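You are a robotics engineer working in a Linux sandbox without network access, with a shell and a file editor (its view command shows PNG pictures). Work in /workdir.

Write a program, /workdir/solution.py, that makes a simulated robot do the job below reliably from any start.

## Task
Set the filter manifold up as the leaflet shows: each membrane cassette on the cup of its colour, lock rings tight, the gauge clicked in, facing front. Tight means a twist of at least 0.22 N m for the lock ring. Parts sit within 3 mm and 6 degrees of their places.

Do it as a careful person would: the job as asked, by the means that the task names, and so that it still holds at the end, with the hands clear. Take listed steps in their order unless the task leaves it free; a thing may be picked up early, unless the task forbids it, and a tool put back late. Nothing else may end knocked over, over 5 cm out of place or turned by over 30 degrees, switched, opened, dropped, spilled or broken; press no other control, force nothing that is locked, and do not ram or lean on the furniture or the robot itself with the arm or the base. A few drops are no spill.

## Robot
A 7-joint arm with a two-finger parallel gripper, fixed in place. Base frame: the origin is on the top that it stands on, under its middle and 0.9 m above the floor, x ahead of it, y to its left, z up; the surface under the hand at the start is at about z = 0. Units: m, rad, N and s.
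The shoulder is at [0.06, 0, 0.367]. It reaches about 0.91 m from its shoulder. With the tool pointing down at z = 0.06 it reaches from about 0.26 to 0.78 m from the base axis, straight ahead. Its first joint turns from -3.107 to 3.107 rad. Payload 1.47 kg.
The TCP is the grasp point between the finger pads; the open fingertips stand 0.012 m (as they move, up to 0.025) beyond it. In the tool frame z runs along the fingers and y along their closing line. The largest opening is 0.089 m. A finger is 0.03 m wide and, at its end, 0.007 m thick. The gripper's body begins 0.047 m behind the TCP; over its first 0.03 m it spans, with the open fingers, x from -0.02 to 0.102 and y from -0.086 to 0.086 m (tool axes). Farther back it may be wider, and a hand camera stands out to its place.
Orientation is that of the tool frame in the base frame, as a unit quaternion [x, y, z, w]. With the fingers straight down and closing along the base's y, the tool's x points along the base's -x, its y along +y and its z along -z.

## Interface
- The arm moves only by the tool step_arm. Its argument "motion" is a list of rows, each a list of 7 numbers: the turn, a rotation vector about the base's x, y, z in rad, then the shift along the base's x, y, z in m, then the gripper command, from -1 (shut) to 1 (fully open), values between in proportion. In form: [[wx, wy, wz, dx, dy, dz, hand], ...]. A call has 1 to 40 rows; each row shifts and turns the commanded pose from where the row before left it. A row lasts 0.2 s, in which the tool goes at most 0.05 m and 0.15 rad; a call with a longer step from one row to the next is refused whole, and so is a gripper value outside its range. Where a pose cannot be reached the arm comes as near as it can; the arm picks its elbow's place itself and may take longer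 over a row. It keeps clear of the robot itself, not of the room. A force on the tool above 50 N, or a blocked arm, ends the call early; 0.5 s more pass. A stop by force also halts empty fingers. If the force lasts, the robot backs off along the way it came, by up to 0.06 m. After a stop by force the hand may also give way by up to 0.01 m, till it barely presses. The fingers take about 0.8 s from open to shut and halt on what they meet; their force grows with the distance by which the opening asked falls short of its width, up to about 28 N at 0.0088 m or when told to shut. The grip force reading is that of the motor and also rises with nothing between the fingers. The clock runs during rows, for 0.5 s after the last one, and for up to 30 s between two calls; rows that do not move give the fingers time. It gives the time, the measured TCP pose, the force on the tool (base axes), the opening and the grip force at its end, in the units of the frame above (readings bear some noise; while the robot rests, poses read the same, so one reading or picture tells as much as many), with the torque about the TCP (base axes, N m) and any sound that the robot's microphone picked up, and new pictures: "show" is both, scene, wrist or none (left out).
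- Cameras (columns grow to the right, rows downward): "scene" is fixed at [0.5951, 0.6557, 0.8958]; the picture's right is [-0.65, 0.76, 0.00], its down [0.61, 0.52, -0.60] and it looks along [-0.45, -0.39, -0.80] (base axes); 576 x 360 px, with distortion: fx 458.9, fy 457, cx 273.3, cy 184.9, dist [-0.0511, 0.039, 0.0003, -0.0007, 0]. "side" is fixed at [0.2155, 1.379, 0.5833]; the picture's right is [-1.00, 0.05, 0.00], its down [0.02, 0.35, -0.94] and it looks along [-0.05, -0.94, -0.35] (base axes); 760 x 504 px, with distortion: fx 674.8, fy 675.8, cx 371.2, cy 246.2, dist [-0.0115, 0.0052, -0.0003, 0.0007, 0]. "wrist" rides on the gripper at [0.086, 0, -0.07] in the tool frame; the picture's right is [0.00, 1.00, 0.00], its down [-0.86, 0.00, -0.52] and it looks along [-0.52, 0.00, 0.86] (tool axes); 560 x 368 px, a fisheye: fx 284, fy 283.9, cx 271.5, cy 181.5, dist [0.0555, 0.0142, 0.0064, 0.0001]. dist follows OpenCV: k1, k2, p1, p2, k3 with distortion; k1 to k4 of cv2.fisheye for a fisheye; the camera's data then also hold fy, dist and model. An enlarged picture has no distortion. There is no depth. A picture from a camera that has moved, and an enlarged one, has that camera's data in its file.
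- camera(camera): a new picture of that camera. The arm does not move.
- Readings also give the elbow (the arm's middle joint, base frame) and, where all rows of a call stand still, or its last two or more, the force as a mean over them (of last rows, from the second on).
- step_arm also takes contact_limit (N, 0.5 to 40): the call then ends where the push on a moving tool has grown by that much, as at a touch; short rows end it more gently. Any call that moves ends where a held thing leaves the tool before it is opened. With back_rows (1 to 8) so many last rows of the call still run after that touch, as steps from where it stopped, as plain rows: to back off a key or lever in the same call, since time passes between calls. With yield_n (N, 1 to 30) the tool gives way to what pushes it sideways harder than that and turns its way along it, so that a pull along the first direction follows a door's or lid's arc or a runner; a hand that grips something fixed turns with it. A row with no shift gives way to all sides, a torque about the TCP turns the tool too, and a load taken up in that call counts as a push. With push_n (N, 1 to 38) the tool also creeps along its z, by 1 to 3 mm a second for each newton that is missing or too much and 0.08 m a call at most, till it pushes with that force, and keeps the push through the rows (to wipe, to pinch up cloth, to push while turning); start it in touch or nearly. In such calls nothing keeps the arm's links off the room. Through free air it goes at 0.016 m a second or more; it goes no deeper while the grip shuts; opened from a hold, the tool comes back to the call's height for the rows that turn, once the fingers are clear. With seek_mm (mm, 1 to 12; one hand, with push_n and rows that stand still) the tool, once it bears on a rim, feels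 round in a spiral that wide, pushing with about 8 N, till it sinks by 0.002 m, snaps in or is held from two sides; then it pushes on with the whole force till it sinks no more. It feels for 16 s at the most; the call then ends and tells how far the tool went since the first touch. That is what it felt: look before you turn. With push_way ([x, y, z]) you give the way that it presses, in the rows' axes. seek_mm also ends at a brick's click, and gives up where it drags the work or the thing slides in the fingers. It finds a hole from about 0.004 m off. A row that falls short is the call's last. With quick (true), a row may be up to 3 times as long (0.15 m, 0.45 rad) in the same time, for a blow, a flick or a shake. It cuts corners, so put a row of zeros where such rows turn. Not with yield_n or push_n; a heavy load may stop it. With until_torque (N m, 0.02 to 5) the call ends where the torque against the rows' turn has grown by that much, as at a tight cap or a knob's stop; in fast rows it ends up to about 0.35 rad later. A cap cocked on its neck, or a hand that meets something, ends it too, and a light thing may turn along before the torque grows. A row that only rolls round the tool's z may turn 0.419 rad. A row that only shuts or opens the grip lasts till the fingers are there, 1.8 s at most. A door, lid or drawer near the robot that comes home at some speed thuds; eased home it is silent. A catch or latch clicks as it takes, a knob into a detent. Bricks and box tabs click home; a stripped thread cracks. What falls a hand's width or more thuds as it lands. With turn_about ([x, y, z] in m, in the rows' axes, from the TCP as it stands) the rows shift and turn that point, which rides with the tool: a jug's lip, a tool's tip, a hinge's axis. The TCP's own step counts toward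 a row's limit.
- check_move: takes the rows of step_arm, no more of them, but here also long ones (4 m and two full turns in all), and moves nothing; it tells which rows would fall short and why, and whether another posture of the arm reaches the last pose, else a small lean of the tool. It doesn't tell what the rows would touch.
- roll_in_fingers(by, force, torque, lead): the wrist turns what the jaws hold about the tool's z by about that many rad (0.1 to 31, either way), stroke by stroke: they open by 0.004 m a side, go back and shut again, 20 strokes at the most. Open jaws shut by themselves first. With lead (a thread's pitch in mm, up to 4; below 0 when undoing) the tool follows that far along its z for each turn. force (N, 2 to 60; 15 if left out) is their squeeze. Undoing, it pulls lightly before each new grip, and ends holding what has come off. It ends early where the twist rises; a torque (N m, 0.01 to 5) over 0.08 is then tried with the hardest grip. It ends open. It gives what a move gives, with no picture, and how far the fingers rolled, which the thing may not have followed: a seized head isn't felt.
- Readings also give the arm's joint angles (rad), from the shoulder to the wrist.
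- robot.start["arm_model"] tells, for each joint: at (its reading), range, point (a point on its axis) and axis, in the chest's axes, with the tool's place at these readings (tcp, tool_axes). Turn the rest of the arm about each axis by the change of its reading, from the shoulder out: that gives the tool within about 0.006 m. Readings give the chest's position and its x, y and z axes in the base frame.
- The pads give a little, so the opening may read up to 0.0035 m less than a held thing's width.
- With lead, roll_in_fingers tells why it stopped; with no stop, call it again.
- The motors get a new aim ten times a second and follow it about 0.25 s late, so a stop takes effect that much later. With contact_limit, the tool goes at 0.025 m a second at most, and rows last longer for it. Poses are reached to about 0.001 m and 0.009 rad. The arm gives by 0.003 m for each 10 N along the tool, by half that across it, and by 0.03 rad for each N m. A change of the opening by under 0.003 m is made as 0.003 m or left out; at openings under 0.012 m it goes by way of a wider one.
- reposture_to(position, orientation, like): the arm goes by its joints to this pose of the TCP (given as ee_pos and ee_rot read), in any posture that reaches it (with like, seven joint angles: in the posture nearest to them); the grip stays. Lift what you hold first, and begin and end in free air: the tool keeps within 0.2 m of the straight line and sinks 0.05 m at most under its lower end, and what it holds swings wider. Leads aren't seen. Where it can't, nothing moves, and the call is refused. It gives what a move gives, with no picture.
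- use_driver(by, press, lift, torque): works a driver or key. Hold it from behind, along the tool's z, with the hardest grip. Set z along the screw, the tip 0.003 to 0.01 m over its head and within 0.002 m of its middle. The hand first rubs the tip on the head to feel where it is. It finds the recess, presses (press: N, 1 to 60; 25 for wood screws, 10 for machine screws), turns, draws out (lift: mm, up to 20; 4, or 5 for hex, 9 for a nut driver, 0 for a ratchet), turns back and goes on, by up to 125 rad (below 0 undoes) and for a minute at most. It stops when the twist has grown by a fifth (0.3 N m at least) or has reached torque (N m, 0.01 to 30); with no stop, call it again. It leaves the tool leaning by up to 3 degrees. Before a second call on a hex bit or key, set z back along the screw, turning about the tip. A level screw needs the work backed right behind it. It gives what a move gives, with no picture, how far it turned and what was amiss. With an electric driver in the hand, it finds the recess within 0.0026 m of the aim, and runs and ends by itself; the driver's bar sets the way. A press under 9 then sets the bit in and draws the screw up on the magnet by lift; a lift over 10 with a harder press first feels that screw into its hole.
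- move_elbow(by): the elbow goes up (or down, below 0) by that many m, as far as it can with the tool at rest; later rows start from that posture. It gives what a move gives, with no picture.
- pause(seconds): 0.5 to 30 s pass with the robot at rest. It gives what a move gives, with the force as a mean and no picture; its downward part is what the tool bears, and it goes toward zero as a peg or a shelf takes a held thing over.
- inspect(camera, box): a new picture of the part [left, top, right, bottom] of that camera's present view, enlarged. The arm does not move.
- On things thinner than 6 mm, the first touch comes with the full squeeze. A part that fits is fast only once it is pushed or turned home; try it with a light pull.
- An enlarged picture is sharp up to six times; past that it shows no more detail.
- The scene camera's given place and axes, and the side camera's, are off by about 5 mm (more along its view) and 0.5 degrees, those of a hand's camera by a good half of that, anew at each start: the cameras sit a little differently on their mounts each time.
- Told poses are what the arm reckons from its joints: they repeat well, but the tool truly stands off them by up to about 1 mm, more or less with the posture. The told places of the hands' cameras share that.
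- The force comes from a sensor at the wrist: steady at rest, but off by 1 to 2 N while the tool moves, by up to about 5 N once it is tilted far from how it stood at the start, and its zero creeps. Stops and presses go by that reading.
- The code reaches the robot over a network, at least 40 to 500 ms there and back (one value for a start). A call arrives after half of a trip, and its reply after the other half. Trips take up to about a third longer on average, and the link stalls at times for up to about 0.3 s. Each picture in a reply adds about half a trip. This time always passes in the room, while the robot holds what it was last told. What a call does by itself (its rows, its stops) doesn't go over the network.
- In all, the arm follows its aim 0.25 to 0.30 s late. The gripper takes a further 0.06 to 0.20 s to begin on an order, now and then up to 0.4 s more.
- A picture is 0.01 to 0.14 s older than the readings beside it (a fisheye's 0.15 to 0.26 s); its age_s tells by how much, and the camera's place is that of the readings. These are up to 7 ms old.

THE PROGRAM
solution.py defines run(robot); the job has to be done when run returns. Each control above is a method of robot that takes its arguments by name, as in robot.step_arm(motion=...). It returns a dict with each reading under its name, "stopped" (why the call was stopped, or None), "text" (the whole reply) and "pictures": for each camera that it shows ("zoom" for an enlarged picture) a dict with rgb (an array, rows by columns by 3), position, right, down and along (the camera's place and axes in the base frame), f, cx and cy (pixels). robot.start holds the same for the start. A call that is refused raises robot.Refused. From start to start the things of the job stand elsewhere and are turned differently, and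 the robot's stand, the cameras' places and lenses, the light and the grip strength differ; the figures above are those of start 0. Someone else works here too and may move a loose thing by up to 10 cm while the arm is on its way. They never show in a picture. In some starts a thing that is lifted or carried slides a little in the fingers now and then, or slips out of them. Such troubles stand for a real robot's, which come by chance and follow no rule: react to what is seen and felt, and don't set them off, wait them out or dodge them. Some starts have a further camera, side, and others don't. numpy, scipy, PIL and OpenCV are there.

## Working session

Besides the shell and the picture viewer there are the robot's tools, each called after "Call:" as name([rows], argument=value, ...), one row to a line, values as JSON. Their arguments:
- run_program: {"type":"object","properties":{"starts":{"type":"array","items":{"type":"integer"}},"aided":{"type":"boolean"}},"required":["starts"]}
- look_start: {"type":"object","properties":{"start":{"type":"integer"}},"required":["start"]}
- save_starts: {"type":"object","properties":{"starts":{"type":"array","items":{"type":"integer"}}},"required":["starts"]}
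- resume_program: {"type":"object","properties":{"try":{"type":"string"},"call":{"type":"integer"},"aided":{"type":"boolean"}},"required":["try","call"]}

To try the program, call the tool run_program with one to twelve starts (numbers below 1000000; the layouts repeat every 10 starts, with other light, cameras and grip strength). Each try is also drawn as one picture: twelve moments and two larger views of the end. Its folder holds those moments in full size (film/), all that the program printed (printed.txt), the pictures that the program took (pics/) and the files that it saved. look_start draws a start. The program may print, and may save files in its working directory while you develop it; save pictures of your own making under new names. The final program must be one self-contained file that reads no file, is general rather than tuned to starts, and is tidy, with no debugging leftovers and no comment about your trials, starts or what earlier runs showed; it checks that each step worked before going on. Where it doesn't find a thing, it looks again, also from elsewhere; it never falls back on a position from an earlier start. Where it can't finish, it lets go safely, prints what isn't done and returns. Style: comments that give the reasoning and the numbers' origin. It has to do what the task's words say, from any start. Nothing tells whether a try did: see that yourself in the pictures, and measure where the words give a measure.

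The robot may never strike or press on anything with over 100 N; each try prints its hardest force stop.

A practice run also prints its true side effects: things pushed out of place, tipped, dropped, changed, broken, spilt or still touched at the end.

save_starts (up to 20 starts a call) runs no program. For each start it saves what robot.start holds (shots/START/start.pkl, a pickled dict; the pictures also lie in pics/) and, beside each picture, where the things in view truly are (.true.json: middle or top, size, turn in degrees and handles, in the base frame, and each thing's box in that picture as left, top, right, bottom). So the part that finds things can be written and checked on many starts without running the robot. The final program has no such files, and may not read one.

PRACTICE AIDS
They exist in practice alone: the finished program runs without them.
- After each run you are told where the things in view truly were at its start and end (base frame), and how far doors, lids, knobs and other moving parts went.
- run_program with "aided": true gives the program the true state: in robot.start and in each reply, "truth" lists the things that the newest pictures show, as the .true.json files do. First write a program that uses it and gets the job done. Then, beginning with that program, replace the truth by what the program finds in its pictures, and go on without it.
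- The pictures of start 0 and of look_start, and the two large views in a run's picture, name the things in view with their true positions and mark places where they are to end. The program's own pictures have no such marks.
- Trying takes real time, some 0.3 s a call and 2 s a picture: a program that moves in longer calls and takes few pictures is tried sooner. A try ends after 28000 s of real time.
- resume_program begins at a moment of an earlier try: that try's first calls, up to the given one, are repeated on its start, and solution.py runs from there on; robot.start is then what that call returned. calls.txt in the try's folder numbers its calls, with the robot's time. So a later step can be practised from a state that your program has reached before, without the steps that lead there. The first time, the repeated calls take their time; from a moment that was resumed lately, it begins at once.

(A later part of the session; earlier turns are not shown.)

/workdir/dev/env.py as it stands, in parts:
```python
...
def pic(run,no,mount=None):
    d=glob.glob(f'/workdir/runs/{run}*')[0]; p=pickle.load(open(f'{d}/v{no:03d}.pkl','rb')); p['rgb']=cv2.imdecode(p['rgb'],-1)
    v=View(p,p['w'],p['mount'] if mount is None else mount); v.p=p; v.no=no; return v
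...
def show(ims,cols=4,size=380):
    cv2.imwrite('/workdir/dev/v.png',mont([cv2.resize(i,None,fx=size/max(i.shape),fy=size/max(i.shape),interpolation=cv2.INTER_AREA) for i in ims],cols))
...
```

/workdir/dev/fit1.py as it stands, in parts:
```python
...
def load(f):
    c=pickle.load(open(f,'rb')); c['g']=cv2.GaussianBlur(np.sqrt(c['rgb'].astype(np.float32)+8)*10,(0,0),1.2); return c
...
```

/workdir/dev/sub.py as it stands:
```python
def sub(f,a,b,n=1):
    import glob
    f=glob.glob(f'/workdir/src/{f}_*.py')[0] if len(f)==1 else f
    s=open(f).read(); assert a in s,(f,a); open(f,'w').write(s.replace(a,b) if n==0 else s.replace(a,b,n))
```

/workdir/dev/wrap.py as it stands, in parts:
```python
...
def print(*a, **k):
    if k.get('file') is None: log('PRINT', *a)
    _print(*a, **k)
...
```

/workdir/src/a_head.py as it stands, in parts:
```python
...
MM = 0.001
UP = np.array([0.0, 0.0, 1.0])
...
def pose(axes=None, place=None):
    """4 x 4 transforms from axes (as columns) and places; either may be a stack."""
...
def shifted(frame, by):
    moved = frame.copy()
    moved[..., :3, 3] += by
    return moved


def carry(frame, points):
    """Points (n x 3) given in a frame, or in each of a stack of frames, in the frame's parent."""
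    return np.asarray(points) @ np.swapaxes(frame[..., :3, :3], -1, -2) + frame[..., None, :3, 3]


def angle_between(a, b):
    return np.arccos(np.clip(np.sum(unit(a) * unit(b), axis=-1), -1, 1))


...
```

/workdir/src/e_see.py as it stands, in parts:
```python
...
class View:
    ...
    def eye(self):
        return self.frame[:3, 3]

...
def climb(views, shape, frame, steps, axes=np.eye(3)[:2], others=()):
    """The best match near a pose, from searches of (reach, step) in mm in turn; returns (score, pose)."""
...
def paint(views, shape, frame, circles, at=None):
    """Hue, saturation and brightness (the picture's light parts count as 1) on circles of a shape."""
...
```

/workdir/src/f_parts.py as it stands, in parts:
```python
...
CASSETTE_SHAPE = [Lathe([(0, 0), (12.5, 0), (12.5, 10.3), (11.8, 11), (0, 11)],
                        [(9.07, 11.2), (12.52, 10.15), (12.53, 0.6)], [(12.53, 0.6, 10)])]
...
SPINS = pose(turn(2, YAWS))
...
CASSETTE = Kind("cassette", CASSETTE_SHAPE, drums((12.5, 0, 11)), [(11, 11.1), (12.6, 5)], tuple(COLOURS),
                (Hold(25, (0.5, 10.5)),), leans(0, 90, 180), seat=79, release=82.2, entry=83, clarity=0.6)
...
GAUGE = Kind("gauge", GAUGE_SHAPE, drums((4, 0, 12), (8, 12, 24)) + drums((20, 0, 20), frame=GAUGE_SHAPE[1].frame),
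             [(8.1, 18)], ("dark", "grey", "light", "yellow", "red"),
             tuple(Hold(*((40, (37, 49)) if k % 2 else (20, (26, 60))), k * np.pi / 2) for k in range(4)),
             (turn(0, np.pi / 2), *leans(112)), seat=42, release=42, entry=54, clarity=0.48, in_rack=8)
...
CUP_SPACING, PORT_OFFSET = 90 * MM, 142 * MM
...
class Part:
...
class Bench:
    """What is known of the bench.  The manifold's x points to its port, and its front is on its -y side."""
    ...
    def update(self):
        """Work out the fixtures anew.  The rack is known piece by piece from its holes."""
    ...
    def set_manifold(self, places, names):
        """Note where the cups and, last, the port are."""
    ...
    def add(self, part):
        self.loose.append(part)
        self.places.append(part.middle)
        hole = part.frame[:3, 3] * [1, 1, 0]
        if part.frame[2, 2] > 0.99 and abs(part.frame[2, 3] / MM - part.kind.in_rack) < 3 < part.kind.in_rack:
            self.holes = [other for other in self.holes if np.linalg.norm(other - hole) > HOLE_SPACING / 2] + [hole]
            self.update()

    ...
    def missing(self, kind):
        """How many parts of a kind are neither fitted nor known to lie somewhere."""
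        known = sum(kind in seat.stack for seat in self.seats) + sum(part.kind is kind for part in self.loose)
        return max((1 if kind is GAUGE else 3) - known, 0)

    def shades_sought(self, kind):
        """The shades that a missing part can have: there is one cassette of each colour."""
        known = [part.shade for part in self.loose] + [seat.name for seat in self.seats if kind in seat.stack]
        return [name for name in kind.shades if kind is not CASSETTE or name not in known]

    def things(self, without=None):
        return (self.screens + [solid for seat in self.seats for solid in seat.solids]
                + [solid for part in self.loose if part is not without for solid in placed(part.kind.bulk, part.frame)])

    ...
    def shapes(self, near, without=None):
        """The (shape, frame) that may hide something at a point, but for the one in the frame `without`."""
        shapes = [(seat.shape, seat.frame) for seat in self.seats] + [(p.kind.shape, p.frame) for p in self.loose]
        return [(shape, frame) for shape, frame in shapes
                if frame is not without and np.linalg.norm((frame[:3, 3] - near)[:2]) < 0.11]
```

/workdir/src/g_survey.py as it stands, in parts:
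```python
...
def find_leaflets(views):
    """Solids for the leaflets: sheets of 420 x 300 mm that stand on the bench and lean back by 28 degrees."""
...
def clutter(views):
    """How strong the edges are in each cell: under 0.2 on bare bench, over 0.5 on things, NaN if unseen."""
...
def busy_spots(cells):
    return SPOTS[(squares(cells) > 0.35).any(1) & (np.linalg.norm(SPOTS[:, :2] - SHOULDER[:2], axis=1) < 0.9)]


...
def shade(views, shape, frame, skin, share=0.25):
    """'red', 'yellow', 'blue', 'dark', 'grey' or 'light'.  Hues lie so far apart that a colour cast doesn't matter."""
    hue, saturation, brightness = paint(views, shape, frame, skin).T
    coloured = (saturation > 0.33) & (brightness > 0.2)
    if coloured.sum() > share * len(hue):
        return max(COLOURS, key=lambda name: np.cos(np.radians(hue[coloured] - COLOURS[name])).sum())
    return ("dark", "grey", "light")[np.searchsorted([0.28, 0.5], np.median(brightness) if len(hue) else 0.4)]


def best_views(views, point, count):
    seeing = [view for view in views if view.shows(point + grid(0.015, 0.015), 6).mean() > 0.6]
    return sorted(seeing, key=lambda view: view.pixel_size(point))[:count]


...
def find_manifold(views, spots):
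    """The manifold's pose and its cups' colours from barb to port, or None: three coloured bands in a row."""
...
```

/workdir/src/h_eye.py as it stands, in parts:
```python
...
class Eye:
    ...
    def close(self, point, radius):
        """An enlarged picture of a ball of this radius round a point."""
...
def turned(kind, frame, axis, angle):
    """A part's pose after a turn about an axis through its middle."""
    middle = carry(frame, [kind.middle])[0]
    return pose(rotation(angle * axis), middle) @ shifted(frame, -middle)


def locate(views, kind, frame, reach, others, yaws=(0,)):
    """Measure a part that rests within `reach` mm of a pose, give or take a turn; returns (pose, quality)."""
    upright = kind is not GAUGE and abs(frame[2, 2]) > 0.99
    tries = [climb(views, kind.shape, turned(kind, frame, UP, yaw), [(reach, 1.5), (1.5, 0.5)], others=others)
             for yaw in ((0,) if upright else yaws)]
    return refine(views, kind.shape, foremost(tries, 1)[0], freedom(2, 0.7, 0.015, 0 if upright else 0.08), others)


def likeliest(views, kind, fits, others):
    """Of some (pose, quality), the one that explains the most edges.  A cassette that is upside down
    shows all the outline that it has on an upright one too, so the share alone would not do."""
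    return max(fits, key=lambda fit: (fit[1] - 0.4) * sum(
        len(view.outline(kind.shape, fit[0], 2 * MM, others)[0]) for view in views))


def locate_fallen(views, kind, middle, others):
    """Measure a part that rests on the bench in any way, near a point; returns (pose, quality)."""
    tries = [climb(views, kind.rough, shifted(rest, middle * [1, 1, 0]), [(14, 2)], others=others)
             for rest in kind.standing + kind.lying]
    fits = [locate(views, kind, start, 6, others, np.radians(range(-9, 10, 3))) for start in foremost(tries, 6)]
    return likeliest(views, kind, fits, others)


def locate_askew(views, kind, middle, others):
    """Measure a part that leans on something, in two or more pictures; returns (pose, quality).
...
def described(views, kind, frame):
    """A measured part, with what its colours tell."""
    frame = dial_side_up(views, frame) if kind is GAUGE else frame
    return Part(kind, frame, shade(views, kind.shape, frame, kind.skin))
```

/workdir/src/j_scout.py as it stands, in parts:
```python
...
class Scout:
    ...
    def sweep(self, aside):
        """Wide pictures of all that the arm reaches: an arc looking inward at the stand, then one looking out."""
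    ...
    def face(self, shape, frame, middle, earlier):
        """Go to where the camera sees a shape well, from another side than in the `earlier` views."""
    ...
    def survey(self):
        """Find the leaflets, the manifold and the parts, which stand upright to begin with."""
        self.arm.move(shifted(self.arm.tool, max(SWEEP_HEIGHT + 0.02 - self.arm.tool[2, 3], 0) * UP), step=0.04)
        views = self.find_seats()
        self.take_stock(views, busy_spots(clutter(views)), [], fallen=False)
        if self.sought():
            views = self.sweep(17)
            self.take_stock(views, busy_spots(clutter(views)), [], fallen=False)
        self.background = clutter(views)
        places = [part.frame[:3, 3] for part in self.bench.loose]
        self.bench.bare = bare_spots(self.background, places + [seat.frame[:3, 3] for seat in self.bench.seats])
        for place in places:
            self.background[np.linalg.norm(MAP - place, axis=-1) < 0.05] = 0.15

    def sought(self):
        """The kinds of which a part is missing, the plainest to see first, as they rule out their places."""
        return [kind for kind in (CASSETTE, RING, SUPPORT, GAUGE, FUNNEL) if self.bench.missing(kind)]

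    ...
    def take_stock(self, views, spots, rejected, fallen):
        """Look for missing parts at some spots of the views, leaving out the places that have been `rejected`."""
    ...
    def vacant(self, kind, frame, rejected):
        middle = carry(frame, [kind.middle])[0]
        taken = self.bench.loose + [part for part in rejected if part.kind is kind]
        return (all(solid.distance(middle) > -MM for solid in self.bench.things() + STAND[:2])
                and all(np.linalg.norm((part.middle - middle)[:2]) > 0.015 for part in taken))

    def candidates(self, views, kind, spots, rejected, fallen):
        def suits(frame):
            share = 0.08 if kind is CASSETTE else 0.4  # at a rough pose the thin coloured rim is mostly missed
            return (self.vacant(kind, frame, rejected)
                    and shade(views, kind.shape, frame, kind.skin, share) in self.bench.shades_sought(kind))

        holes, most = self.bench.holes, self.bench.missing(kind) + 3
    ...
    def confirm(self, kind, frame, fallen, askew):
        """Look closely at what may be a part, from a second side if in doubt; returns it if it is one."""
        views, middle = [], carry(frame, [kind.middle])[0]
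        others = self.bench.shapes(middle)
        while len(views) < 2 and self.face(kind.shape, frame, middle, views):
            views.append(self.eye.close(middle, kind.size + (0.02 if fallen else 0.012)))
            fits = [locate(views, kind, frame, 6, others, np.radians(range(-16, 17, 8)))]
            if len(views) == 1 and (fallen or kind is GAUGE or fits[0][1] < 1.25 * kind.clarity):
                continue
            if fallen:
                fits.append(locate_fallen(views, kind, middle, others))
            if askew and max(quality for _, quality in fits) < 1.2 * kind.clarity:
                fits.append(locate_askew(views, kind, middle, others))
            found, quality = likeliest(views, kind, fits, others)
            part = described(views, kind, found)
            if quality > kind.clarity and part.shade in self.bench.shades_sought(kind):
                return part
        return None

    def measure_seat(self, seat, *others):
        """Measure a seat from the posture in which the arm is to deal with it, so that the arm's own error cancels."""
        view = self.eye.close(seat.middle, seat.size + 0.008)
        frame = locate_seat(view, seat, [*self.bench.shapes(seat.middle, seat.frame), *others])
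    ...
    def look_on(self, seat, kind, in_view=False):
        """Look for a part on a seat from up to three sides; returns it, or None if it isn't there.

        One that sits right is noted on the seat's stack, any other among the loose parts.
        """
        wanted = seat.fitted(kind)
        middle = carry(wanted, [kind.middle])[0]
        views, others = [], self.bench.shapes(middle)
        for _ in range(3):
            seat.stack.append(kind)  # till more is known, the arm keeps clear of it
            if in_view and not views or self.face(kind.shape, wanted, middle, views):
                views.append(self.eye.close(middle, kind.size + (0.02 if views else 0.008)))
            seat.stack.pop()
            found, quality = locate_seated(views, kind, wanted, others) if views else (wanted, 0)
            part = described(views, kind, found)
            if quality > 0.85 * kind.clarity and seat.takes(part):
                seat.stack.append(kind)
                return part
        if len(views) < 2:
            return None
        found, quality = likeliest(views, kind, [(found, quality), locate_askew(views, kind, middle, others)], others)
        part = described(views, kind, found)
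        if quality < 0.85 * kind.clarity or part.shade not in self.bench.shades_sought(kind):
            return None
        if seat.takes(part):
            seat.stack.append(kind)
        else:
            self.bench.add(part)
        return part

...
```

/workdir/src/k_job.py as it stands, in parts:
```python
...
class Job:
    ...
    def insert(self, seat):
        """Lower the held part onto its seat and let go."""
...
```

```bash
cd /workdir; cat > /tmp/t4.py <<'E'
exec(open('/workdir/dev/env.py').read())
np.set_printoptions(precision=1,suppress=True)
def wides(run,mount):
    V=[]
    for n in range(1,16):
        v=pic(run,n,mount)
        if v.fisheye is not None: V.append(v)
    return V
def truths(V):
    T={}
    for v in V:
        for t in v.p['truth']: T[(t['name'],tuple(t['centre']))]=t
    return list(T.values())
def calmount(run):
    __name__='x'; G={'__name__':'x'}; exec(open('/tmp/c2.py').read(),G); rows,places=G['D'][run]; return G['fit'](rows,places,pose_t=.5,pose_r=2)['m']
if __name__=='__main__':
  for d in sorted(glob.glob('/workdir/runs/035*')):
    run=d.split('/')[-1]; V=wides(run,calmount(run))
    for t in truths(V):
        if 'cassette' in t['name']:
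            c=np.array(t['centre'])*[1,1,0]; near=best_views(V,c,3); out=[]
            for off in ([0,0,0],[2,2,0],[-2,2,0],[4,0,0]):
                fr=pose(place=c+np.array(off)*MM); o=[]
                for vs in (V,near):
                    h,s,b=paint(vs,CASSETTE_SHAPE,fr,CASSETTE.skin).T; o.append(round(float(((s>.33)&(b>.2)).mean()),2))
                out.append(o)
            sc,fr=climb(near,CASSETTE_SHAPE,pose(place=c+[.011,.013,0]),[(28,4)])
            print(run,t['name'][:6],len(near),out,f'{sc:.2f}',(fr[:3,3]-c)*1e3,shade(V,CASSETTE_SHAPE,fr,CASSETTE.skin,.08),shade(near,CASSETTE_SHAPE,fr,CASSETTE.skin,.08))
E
python /tmp/t4.py
```

```text
035_start22 blue m 3 [[0.33, 0.38], [0.24, 0.25], [0.33, 0.37], [0.2, 0.16]] 0.85 [-1.  1.  0.] blue blue
035_start22 yellow 3 [[0.65, 0.68], [0.53, 0.58], [0.49, 0.48], [0.39, 0.41]] 0.68 [-1.  1.  0.] yellow yellow
035_start22 red me 3 [[0.37, 0.4], [0.39, 0.35], [0.33, 0.31], [0.33, 0.35]] 0.67 [3. 1. 0.] red red
035_start24 blue m 3 [[0.11, 0.19], [0.11, 0.19], [0.14, 0.22], [0.09, 0.17]] 0.60 [-1.  1.  0.] blue blue
035_start24 yellow 3 [[0.59, 0.64], [0.46, 0.51], [0.49, 0.53], [0.4, 0.41]] 0.56 [-1.  1.  0.] yellow yellow
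035_start24 red me 3 [[0.33, 0.37], [0.26, 0.28], [0.25, 0.27], [0.24, 0.25]] 0.70 [-1.  1.  0.] red red
035_start25 blue m 3 [[0.45, 0.34], [0.38, 0.28], [0.39, 0.28], [0.35, 0.26]] 0.70 [-1.  1.  0.] blue blue
035_start25 yellow 3 [[0.48, 0.42], [0.41, 0.34], [0.35, 0.31], [0.39, 0.34]] 0.57 [-1.  1.  0.] yellow yellow
035_start25 red me 3 [[0.44, 0.41], [0.34, 0.31], [0.35, 0.29], [0.31, 0.31]] 0.77 [-1. -3.  0.] red red
035_start28 blue m 3 [[0.21, 0.3], [0.26, 0.33], [0.26, 0.33], [0.2, 0.23]] 0.73 [-1.  1.  0.] blue blue
035_start28 yellow 3 [[0.84, 0.92], [0.66, 0.66], [0.78, 0.87], [0.43, 0.41]] 0.85 [-1.  1.  0.] yellow yellow
035_start28 red me 3 [[0.69, 0.73], [0.62, 0.73], [0.59, 0.55], [0.35, 0.43]] 0.78 [-1.  1.  0.] red red
035_start30 blue m 3 [[0.11, 0.12], [0.12, 0.14], [0.09, 0.1], [0.17, 0.2]] 0.82 [3. 1. 0.] blue blue
035_start30 yellow 3 [[0.57, 0.68], [0.41, 0.48], [0.47, 0.5], [0.37, 0.4]] 0.66 [-1.  1.  0.] yellow yellow
035_start30 red me 3 [[0.62, 0.82], [0.5, 0.77], [0.43, 0.54], [0.42, 0.62]] 0.84 [3. 1. 0.] red red
035_start36 blue m 3 [[0.44, 0.62], [0.34, 0.45], [0.28, 0.33], [0.33, 0.44]] 0.83 [3. 1. 0.] blue blue
035_start36 yellow 3 [[0.54, 0.67], [0.42, 0.58], [0.33, 0.35], [0.39, 0.5]] 0.73 [3. 1. 0.] yellow yellow
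035_start36 red me 3 [[0.58, 0.72], [0.36, 0.42], [0.38, 0.47], [0.3, 0.33]] 0.82 [-1.  1.  0.] red red
```

```bash
cd /workdir; ls shots | head -40 | tr '\n' ' '; cat > /tmp/t5.py <<'E'
exec(open('/workdir/dev/env.py').read())
ims=[]
for d in sorted(glob.glob('/workdir/shots/*'),key=lambda d:int(d.split('/')[-1]))[:20]:
    f=glob.glob(d+'/pics/*wrist.png'); im=cv2.imread(f[0]); c=np.percentile(im.reshape(-1,3),70,axis=0); 
    cv2.putText(im,d.split('/')[-1]+' '+str(c[::-1].astype(int).tolist()),(5,30),0,1,(0,0,255),2); ims.append(im)
show(ims,5,300)
E
python /tmp/t5.py
```

```text
0 1 10 11 12 13 14 15 16 17 18 19 2 3 4 5 6 7 8 9 
```

View /workdir/dev/v.png

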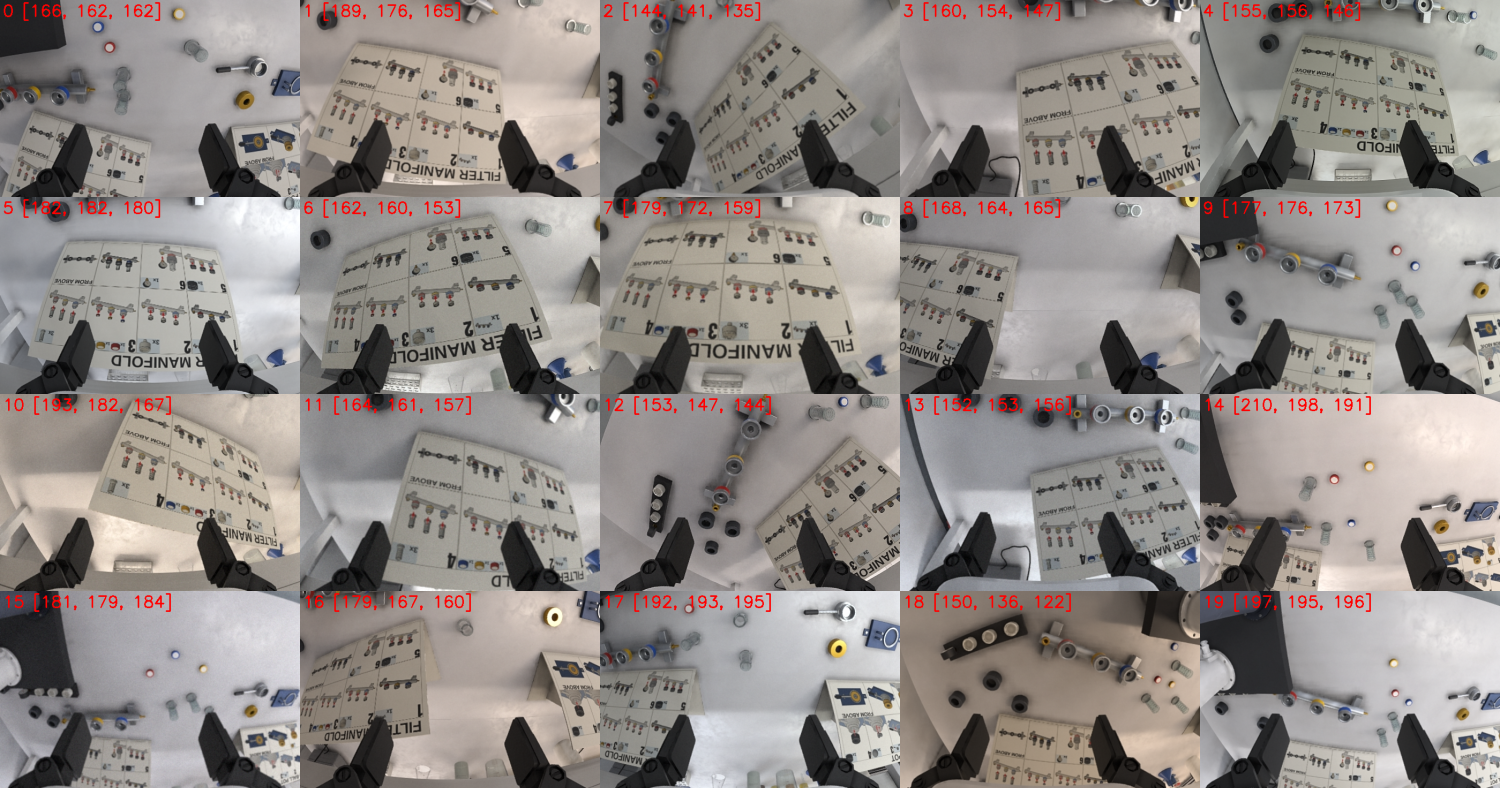

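```bash
cd /workdir; cat > /tmp/p4.py <<'E'
import sys; sys.path.insert(0,'/workdir/dev')
from sub import sub
sub('e','''        self.light = max(float(np.percentile(self.rgb[::4, ::4].max(2), 70)), 1.0)
''','')
sub('e','''    def pixels(self, local):''','''    @cached_property
    def light(self):
        """The colour of the light.  Most of any picture is the grey bench, so its lighter parts tell that."""
        return np.percentile(self.rgb[::4, ::4], 70, axis=(0, 1)).astype(np.float32) + 1

    def pixels(self, local):''')
sub('g','''Hues lie so far apart that a colour cast doesn't matter.''','''A colour counts if more than `share` of the skin has it.''')
sub('g','''    """'red', 'yellow', 'blue', 'dark', 'grey' or 'light'.  A colour counts if more than `share` of the skin has it."""''','''    """'red', 'yellow' or 'blue' if more than a share of the skin is coloured; else 'dark', 'grey' or 'light'."""''')
E
python /tmp/p4.py; python /tmp/t4.py
```

```text
035_start22 blue m 3 [[0.38, 0.45], [0.26, 0.28], [0.39, 0.43], [0.21, 0.17]] 0.85 [-1.  1.  0.] blue blue
035_start22 yellow 3 [[0.59, 0.62], [0.5, 0.54], [0.46, 0.45], [0.38, 0.39]] 0.68 [-1.  1.  0.] yellow yellow
035_start22 red me 3 [[0.35, 0.38], [0.38, 0.34], [0.31, 0.29], [0.32, 0.35]] 0.67 [3. 1. 0.] red red
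035_start24 blue m 3 [[0.16, 0.25], [0.13, 0.21], [0.16, 0.26], [0.13, 0.22]] 0.60 [-1.  1.  0.] blue blue
035_start24 yellow 3 [[0.45, 0.49], [0.36, 0.39], [0.35, 0.43], [0.35, 0.35]] 0.56 [-1.  1.  0.] yellow yellow
035_start24 red me 3 [[0.22, 0.25], [0.22, 0.23], [0.2, 0.22], [0.2, 0.21]] 0.70 [-1.  1.  0.] red red
035_start25 blue m 3 [[0.45, 0.34], [0.38, 0.28], [0.39, 0.26], [0.35, 0.26]] 0.70 [-1.  1.  0.] blue blue
035_start25 yellow 3 [[0.5, 0.45], [0.42, 0.34], [0.38, 0.33], [0.39, 0.34]] 0.57 [-1.  1.  0.] yellow yellow
035_start25 red me 3 [[0.44, 0.43], [0.33, 0.31], [0.34, 0.29], [0.31, 0.31]] 0.77 [-1. -3.  0.] red red
035_start28 blue m 3 [[0.29, 0.38], [0.32, 0.38], [0.36, 0.45], [0.27, 0.3]] 0.73 [-1.  1.  0.] blue blue
035_start28 yellow 3 [[0.68, 0.78], [0.52, 0.57], [0.65, 0.75], [0.34, 0.31]] 0.85 [-1.  1.  0.] yellow yellow
035_start28 red me 3 [[0.5, 0.51], [0.46, 0.55], [0.46, 0.42], [0.31, 0.39]] 0.78 [-1.  1.  0.] red red
035_start30 blue m 3 [[0.32, 0.39], [0.26, 0.32], [0.18, 0.21], [0.29, 0.36]] 0.82 [3. 1. 0.] blue blue
035_start30 yellow 3 [[0.33, 0.36], [0.25, 0.24], [0.27, 0.24], [0.24, 0.25]] 0.66 [-1.  1.  0.] yellow yellow
035_start30 red me 3 [[0.38, 0.54], [0.28, 0.44], [0.24, 0.3], [0.27, 0.39]] 0.84 [3. 1. 0.] red red
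035_start36 blue m 3 [[0.44, 0.6], [0.33, 0.42], [0.29, 0.33], [0.32, 0.43]] 0.83 [3. 1. 0.] blue blue
035_start36 yellow 3 [[0.52, 0.64], [0.42, 0.58], [0.33, 0.35], [0.4, 0.53]] 0.73 [3. 1. 0.] yellow yellow
035_start36 red me 3 [[0.59, 0.73], [0.36, 0.42], [0.38, 0.45], [0.31, 0.33]] 0.82 [-1.  1.  0.] red red
```

```bash
cd /workdir; cat > /tmp/p5.py <<'E'
import sys; sys.path.insert(0,'/workdir/dev')
from sub import sub
sub('g','saturation > 0.33','saturation > 0.27')
sub('h','''    upright = kind is not GAUGE and abs(frame[2, 2]) > 0.99
''','''    if angle_between(frame[:3, 2], UP) < 0.035:  # so small a lean is an error of the last measurement
        frame = turned(kind, frame, np.cross(frame[:3, 2], UP), 1)
    upright = kind is not GAUGE and abs(frame[2, 2]) > 0.99
''')
sub('j','''        others = self.bench.shapes(middle)
        while len(views) < 2 and self.face(kind.shape, frame, middle, views):
            views.append(self.eye.close(middle, kind.size + (0.02 if fallen else 0.012)))
            fits = [locate(views, kind, frame, 6, others, np.radians(range(-16, 17, 8)))]
            if len(views) == 1 and (fallen or kind is GAUGE or fits[0][1] < 1.25 * kind.clarity):
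                continue
            if fallen:
                fits.append(locate_fallen(views, kind, middle, others))
            if askew and max(quality for _, quality in fits) < 1.2 * kind.clarity:
                fits.append(locate_askew(views, kind, middle, others))
            found, quality = likeliest(views, kind, fits, others)
            part = described(views, kind, found)
            if quality > kind.clarity and part.shade in self.bench.shades_sought(kind):
                return part
        return None
''','''        others = self.bench.shapes(middle)
        starts = frame @ SPINS[:24 if kind is GAUGE else 1:12]  # a gauge may face either way
        while len(views) < 2 and self.face(kind.shape, frame, middle, views):
            views.append(self.eye.close(middle, kind.size + (0.02 if fallen else 0.014)))
            fits = [locate(views, kind, start, 12, others, np.radians(range(-16, 17, 8))) for start in starts]
            if not fallen and max(quality for _, quality in fits) < 0.4 * kind.clarity:
                break
            if len(views) == 1 and (fallen or kind is GAUGE or fits[0][1] < 1.25 * kind.clarity):
                continue
            if fallen:
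                fits.append(locate_fallen(views, kind, middle, others))
            if askew and max(quality for _, quality in fits) < 1.2 * kind.clarity:
                fits.append(locate_askew(views, kind, middle, others))
            found, quality = likeliest(views, kind, fits, others)
            part = described(views, kind, found)
            if quality > kind.clarity and self.bench.lacks(part):
                return part
        return None
''')
sub('j','''quality < 0.85 * kind.clarity or part.shade not in self.bench.shades_sought(kind):''','''quality < 0.85 * kind.clarity or not self.bench.lacks(part):''')
sub('f','''    def things(self, without=None):''','''    def lacks(self, part):
        return part.kind is not CASSETTE or part.shade in self.shades_sought(CASSETTE)

    def things(self, without=None):''')
sub('j','''        self.take_stock(views, busy_spots(clutter(views)), [], fallen=False)
        if self.sought():
            views = self.sweep(17)
            self.take_stock(views, busy_spots(clutter(views)), [], fallen=False)
''','''        for aside, reach in ((None, 0.55), (17, 0.7), (-9, 2.0)):  # the parts are laid out beside the manifold
            if self.sought():
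                views = self.sweep(aside) if aside else views
                spots = busy_spots(clutter(views))
                near = np.linalg.norm(spots - self.bench.seats[1].frame[:3, 3], axis=1) < reach
                self.take_stock(views, spots[near], [], fallen=False)
''')
sub('j','''            share = 0.08 if kind is CASSETTE else 0.4  # at a rough pose the thin coloured rim is mostly missed
            return (self.vacant(kind, frame, rejected)
                    and shade(views, kind.shape, frame, kind.skin, share) in self.bench.shades_sought(kind))
''','''            share = 0.06 if kind is CASSETTE else 0.4  # at a rough pose the thin coloured rim is mostly missed
            return (self.vacant(kind, frame, rejected)
                    and shade(views, kind.shape, frame, kind.skin, share) in self.bench.shades_sought(kind))
''')
E
python /tmp/p5.py; cat > dev/regress.py <<'E'
"""Survey regression on saved sweeps: manifold and candidates against the truth."""
exec(open('/workdir/dev/env.py').read())
np.set_printoptions(precision=1,suppress=True)
def check(run):
    d=glob.glob(f'/workdir/runs/{run}*')[0]; V=[]
    for n in range(1,15):
        v=pic(run,n,pose())
        if v.fisheye is None: break
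        V.append(v)
    last=sorted(glob.glob(d+'/v*.pkl'))[-1]; m=pickle.load(open(last,'rb'))['mount']
    T=list({(t['name'],tuple(t['centre'])):t for v in V for t in v.p['truth']}.values())
    b=Bench(); mount=pose()
    for v in V: v.screens=b.screens; v.mount=mount
    t0=time.process_time(); b.leaflets=find_leaflets(V); b.update(); found=find_manifold(V,busy_spots(clutter(V)))
    M=[t for t in T if t['name']=='filter manifold'][0]
    if not found: print(run,'NO MANIFOLD'); return
    fr,col=found; mount[:]=m
    b.set_manifold(carry(fr,np.outer([-CUP_SPACING,0,CUP_SPACING,PORT_OFFSET],[1,0,0])),[*col,'port'])
    out=f"{run} {col} {np.linalg.norm(carry(fr,[[-.01,0,0]])[0][:2]-M['centre'][:2])*1e3:.0f}mm {time.process_time()-t0:.0f}s"
    s=Scout(None,None,b); spots=busy_spots(clutter(V)); spots=spots[np.linalg.norm(spots-fr[:3,3],axis=1)<.55]; out+=f' spots {len(spots)}'
    for k in s.sought():
        C=s.candidates(V,k,spots,[],False); marks=''
        for f in C:
            mid=carry(f,[k.middle])[0]; t=[t for t in T if t['name'].endswith(k.name) and np.linalg.norm(mid[:2]-t['centre'][:2])<.011]
            if not b.missing(k): break
            marks+='+' if t else '-'
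            if t: b.add(Part(k,shifted(f,(t[0]['centre']-mid)*[1,1,0]),t[0]['name'].split()[0]))
        out+=f" | {k.name} {marks}{'!!!' if b.missing(k) else ''}"
    print(out,f'{time.process_time()-t0:.0f}s',flush=True)
for run in sys.argv[1:]: check(run)
E
export OMP_NUM_THREADS=1 OPENBLAS_NUM_THREADS=1; (python dev/regress.py 030_start2{0,1,2,3,4} 034_start30 &  python dev/regress.py 030_start2{5,6,7,8,9} 034_start36; wait)
```

```text
030_start25 ['blue', 'yellow', 'red'] 1mm 24s spots 186 | cassette +++ | lock ring +++ | support +++ | gauge + | funnel +++ 53s
030_start20 ['blue', 'yellow', 'red'] 3mm 30s spots 192 | cassette +++ | lock ring +++ | support +++ | gauge + | funnel +++ 59s
030_start26 ['blue', 'yellow', 'red'] 3mm 24s spots 194 | cassette +++ | lock ring +++ | support +++ | gauge + | funnel +++ 58sTraceback (most recent call last):
  File "/workdir/dev/regress.py", line 30, in <module>
    for run in sys.argv[1:]: check(run)
                             ~~~~~^^^^^
  File "/workdir/dev/regress.py", line 7, in check
    v=pic(run,n,pose())
  File "<string>", line 16, in pic
FileNotFoundError: [Errno 2] No such file or directory: '/workdir/runs/030_start21/v001.pkl'
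Traceback (most recent call last):
  File "/workdir/dev/regress.py", line 30, in <module>
    for run in sys.argv[1:]: check(run)
                             ~~~~~^^^^^
  File "/workdir/dev/regress.py", line 7, in check
    v=pic(run,n,pose())
  File "<string>", line 16, in pic
FileNotFoundError: [Errno 2] No such file or directory: '/workdir/runs/030_start27/v001.pkl'
```

```bash
cd /workdir; for d in runs/03[0-5]*; do echo -n "$d $(ls $d/v0*.pkl 2>/dev/null | head -1) $(ls $d/v0*.pkl 2>/dev/null| wc -l); "; done; export OMP_NUM_THREADS=1 OPENBLAS_NUM_THREADS=1; (python dev/regress.py 033_start2{2,4} 034_start30 035_start28 &  python dev/regress.py 033_start2{5,8} 034_start36 035_start22; wait) 2>&1 | grep -v "^ "
```

```text
runs/030_start20 runs/030_start20/v001.pkl 99; runs/030_start21  0; runs/030_start22  0; runs/030_start23 runs/030_start23/v001.pkl 99; runs/030_start24 runs/030_start24/v001.pkl 43; runs/030_start25 runs/030_start25/v001.pkl 99; runs/030_start26 runs/030_start26/v001.pkl 99; runs/030_start27  0; runs/030_start28 runs/030_start28/v001.pkl 99; runs/030_start29  0; runs/031_start24  0; runs/032_start24  0; runs/033_start22  0; runs/033_start24  0; runs/033_start25  0; runs/033_start28  0; runs/034_start30 runs/034_start30/v001.pkl 99; runs/034_start36 runs/034_start36/v001.pkl 99; runs/035_start22 runs/035_start22/v001.pkl 67; runs/035_start24 runs/035_start24/v001.pkl 68; runs/035_start25 runs/035_start25/v001.pkl 67; runs/035_start28 runs/035_start28/v001.pkl 66; runs/035_start30 runs/035_start30/v001.pkl 67; runs/035_start36 runs/035_start36/v001.pkl 68; Traceback (most recent call last):
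FileNotFoundError: [Errno 2] No such file or directory: '/workdir/runs/033_start25/v001.pkl'
Traceback (most recent call last):
FileNotFoundError: [Errno 2] No such file or directory: '/workdir/runs/033_start22/v001.pkl'
```

```bash
cd /workdir; export OMP_NUM_THREADS=1 OPENBLAS_NUM_THREADS=1; (python dev/regress.py 030_start2{3,4} 034_start30 &  python dev/regress.py 030_start28 034_start36 035_start22; wait) 2>&1 | grep -v "^ "; df -h /workdir | tail -1; grep -n "gauge" runs/034_start36/log.txt | sed -n '/=== fit gauge/,$p' | cut -c1-200; sed -n '/=== fit gauge/,$p' runs/034_start36/log.txt | grep -v gauge | cut -c1-200
```

```text
030_start23 ['blue', 'yellow', 'red'] 1mm 35s spots 180 | cassette +++ | lock ring +++ | support +++ | gauge + | funnel +++ 67s
030_start28 ['blue', 'yellow', 'red'] 2mm 30s spots 186 | cassette +++ | lock ring +++ | support +++ | gauge + | funnel +++ 72s
030_start24 ['blue', 'yellow', 'red'] 0mm 29s spots 179 | cassette +++ | lock ring +++ | support +++ | gauge + | funnel +++ 56s
034_start36 ['blue', 'yellow', 'red'] 6mm 35s spots 193 | cassette +++ | lock ring +++ | support +++ | gauge + | funnel +++ 68s
034_start30 ['blue', 'yellow', 'red'] 2mm 30s spots 182 | cassette +++ | lock ring +++ | support +++ | gauge + | funnel +++ 59s
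035_start22 ['blue', 'yellow', 'red'] 2mm 28s spots 182 | cassette +++ | lock ring +++ | support +++ | gauge + | funnel +++ 59s
/dev/vda        252G  3.9G   78G   5% /
632:[1325 2379s] === fit gauge port
633:[1325 2379s] transfer gauge lean 0 width 20 cost 0.4 seat (1s)
635:[1331 2390s]    fit measure_part/locate [251] q 0.55 at [  36.9 -329.9    8.6] tilt 3.5 gauge err [ 0.9 -1.   0.1] truetilt 0
638:[1339 2400s]    locate_held [252] q 0.55 moved [ 2.2  3.4 -0. ] tilt 1.5 gauge err [ 0.6 -0.5  0.7] truetilt 1 (1s)
639:[1342 2404s]    TRUTH vacuum gauge [ 230. -441.  211.] tilt 27 yaw -108.0
642:[1346 2407s]    TRUTH vacuum gauge [ 222. -373.  160.] tilt 25 yaw -124.0
643:[1347 2409s]    TRUTH vacuum gauge [ 187. -184.  215.] tilt 5 yaw -129.0
644:[1349 2412s]    TRUTH vacuum gauge [212. -62. 132.] tilt 0 yaw -97.0
646:[1351 2413s]    locate_held [253] q 0.50 moved [-0.   0.  -0.1] tilt 0.0 gauge err [0.4 0.1 0.9] truetilt 0 (1s)
652:[1360 2421s]    locate_held [255] q 0.51 moved [ 0.1  0.1 -0.1] tilt 0.1 gauge err [ 0.6 -0.1  0.5] truetilt 0 (1s)
658:[1369 2429s]    locate_held [257] q 0.53 moved [ 0.  -0.   0.1] tilt 0.2 gauge err [0.5 0.7 0.7] truetilt 0 (1s)
663:[1374 2435s] PRINT gauge (port): the part would not go onto its seat
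665:[1377 2439s]    TRUTH vacuum gauge [ 314. -250.  127.] tilt 20 yaw -64.0
667:[1379 2441s]    TRUTH vacuum gauge [ 217. -406.  160.] tilt 23 yaw -36.0
668:[1380 2443s]    TRUTH vacuum gauge [   1. -409.  251.] tilt 15 yaw -13.0
669:[1382 2445s]    TRUTH vacuum gauge [  36. -330.   99.] tilt 0 yaw 0.0
671:[1384 2446s]    locate_held [259] q 0.58 moved [-0.1 -0.1 -0.4] tilt 0.2 gauge err [-0.3  0.8  0.4] truetilt 0 (1s)
673:[1388 2452s]    TRUTH vacuum gauge [  39. -330.   40.] tilt 0 yaw 0.0
675:[1394 2460s] === fit gauge port
676:[1394 2460s] transfer gauge lean 0 width 20 cost 0.2 seat (1s)
678:[1399 2467s]    fit measure_part/locate [261] q 0.54 at [  38.4 -329.2    8.1] tilt 0.2 gauge err [-0.7  0.7 -0.4] truetilt 0
682:[1407 2477s]    locate_held [262] q 0.61 moved [-0.9  0.5 -4.6] tilt 0.1 gauge err [-0.2  0.9 -0.1] truetilt 0 (1s)
683:[1410 2482s]    TRUTH vacuum gauge [ 322. -450.  234.] tilt 39 yaw -47.0
688:[1413 2482s] PRINT gauge (port): the part can't be brought to its seat as it is held
690:[1415 2485s]    TRUTH vacuum gauge [ 321. -450.  375.] tilt 39 yaw -48.0
692:[1418 2489s]    locate_held [263] q 0.67 moved [-0.1  0.  -0.2] tilt 0.2 gauge err [0.1 0.7 0.3] truetilt 1 (1s)
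694:[1424 2498s] === fit gauge port
695:[1424 2498s] transfer gauge lean 15 width 20 cost 0.1 seat (2s)
697:[1428 2503s]    fit measure_part/locate [264] q 0.51 at [  37.  -330.3    8.2] tilt 0.2 gauge err [-0.  -0.4 -0.3] truetilt 0
700:[1436 2514s]    locate_held [265] q 0.68 moved [0.6 0.2 0.5] tilt 0.4 gauge err [0.5 0.6 0.1] truetilt 0 (1s)
701:[1440 2525s]    TRUTH vacuum gauge [ 314. -199.  124.] tilt 11 yaw -167.0
702:[1441 2528s]    TRUTH vacuum gauge [209. -78. 123.] tilt 3 yaw -97.0
704:[1443 2529s]    locate_held [266] q 0.45 moved [ 0.1  1.5 -8.9] tilt 3.9 gauge err [-0.1  1.3  0.3] truetilt 3 (1s)
707:[1448 2532s]    locate_held [268] q 0.47 moved [-0.  -0.3  0.2] tilt 0.1 gauge err [0.5 1.4 0.2] truetilt 0 (1s)
716:[1456 2546s]    TRUTH vacuum gauge [211. -66.  74.] tilt 0 yaw -97.0
717:[1460 2550s]    fit look_on/locate_seated [270] q 0.55 at [211.1 -65.4  42.8] tilt 0.1 gauge err [0.1 0.6 0.3] truetilt 0
718:[1460 2550s] look_on port gauge sits True gauge yellow mid [211.1 -65.4  74.3] tilt 0.1 gauge err [0.1 0.6 0.3] truetilt 0 local [ 0.2  0.  42.8] (0s)
[1329 2388s] travel True dev 0.27 (0s)
[1334 2394s] go_in short 0.3 F [1.3, -0.4, -0.3] miss [-0.5 -0.4] (0s)
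[1335 2396s] squeeze w 0.0201 F [1.1, -0.2, -0.3] (0s)
[1343 2404s] REFUSED reposture_to it found no way there; nothing moved
[1344 2404s] REFUSED reposture_to it found no way there; nothing moved
[1349 2412s] travel True dev 0.07 (1s)
[1352 2413s]    fit measure_seat/locate_seat [254] q 0.92 at [211.3 -65.6   0.1] tilt 0.0 
[1354 2416s]    step_arm stop: stopped in row 7: the arm was blocked (arm near the robot's  heard None F [1.4, -0.2, -1.0] z 0.1295
[1354 2416s] go_in short 36.6 F [1.4, -0.2, -1.0] miss [-0.   1.2] (0s)
[1355 2417s]    step_arm stop: stopped in row 4: the arm was blocked (arm near the robot's  heard None F [1.4, -0.4, -1.0] z 0.1263
[1358 2420s] travel True dev 0.13 (0s)
[1361 2421s]    fit measure_seat/locate_seat [256] q 0.90 at [211.1 -65.4   0.1] tilt 0.0 
[1363 2424s]    step_arm stop: stopped in row 8: the arm was blocked (arm near the robot's  heard None F [1.3, -0.5, -1.1] z 0.1248
[1363 2424s] go_in short 31.9 F [1.3, -0.5, -1.1] miss [-0.1  0.2] (0s)
[1364 2425s]    step_arm stop: stopped in row 3: the arm was blocked (arm near the robot's  heard None F [0.9, -0.2, -1.1] z 0.1218
[1367 2428s] travel True dev 0.16 (0s)
[1370 2429s]    fit measure_seat/locate_seat [258] q 0.90 at [211.2 -65.3   0.1] tilt 0.0 
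[1372 2432s]    step_arm stop: stopped in row 6: the arm was blocked (arm near the robot's  heard None F [1.5, 0.1, -1.4] z 0.1323
[1372 2432s] go_in short 39.4 F [1.5, 0.1, -1.4] miss [0.9 1.1] (0s)
[1373 2433s]    step_arm stop: stopped in row 4: the arm was blocked (arm near the robot's  heard None F [1.1, 0.0, -0.8] z 0.1291
[1374 2435s] === regain [210.5 -63.8 154.2]
[1378 2439s] REFUSED reposture_to it found no way there; nothing moved
[1382 2445s] travel True dev 0.17 (1s)
[1387 2451s] go_in short 0.3 F [1.1, -0.1, -0.1] miss [0.4 0.1] (0s)
[1394 2460s]    fit <genexpr>/locate_seat [260] q 0.90 at [211.2 -65.3   0. ] tilt 0.0 
[1397 2466s] travel True dev 0.19 (0s)
[1402 2472s] go_in short -0.1 F [1.0, -0.3, -0.4] miss [ 0.4 -0.6] (0s)
[1403 2473s] squeeze w 0.0201 F [1.4, -0.3, -0.1] (0s)
[1404 2475s]    TRUTH stem holder [  73. -247.   10.] tilt 0 yaw -113.0
[1411 2482s] REFUSED reposture_to it found no way there; nothing moved
[1412 2482s] REFUSED reposture_to it found no way there; nothing moved
[1413 2482s] REFUSED reposture_to it found no way there; nothing moved
[1413 2482s] travel False dev 1.28 (1s)
[1413 2482s] === regain [ 311.4 -436.8  254.8]
[1416 2488s] travel True dev 0.06 (0s)
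[1421 2494s] go_in short 0.4 F [1.2, -0.5, -1.0] miss [0.  0.1] (0s)
[1426 2502s] travel True dev 0.03 (0s)
[1431 2508s] go_in short -0.0 F [0.5, -0.6, -0.8] miss [ 0.2 -0. ] (0s)
[1432 2509s] squeeze w 0.0201 F [1.4, 0.1, -0.1] (0s)
[1441 2528s] travel True dev 0.03 (0s)
[1444 2529s]    fit measure_seat/locate_seat [267] q 0.92 at [211.2 -65.1   0.1] tilt 0.0 
[1446 2531s] travel True dev 0.11 (0s)
[1449 2532s]    fit measure_seat/locate_seat [269] q 0.87 at [211.1 -65.2  -0. ] tilt 0.0 
[1452 2538s]    step_arm stop: stopped in row 7: the force on the tool changed by as much a heard None F [1.0, 1.9, -1.3] z 0.1108
[1452 2538s] go_in short 11.2 F [1.0, 1.9, -1.3] miss [0.2 0.5] (0s)
[1453 2541s]    step_arm stop: stopped in row 7: the force on the tool changed by as much a heard None F [1.1, 2.6, 0.9] z 0.1026
[1454 2543s]    TRUTH red membrane cassette [218. -14.  84.] tilt 0 yaw -121.0
[1454 2543s]    TRUTH filter funnel [242. 164. 121.] tilt 0 yaw -85.0
[1454 2543s]    step_arm stop: stopped in row 8: the force on the tool changed by as much a heard snap F [0.9, 2.5, 1.0] z 0.1016
[1454 2543s] press True sunk -2.0 F [0.9, 2.5, 1.0] (0s)
[1460 2550s] PRINT The manifold is set up.
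[1462 2553s] cpu 876.870778743
```

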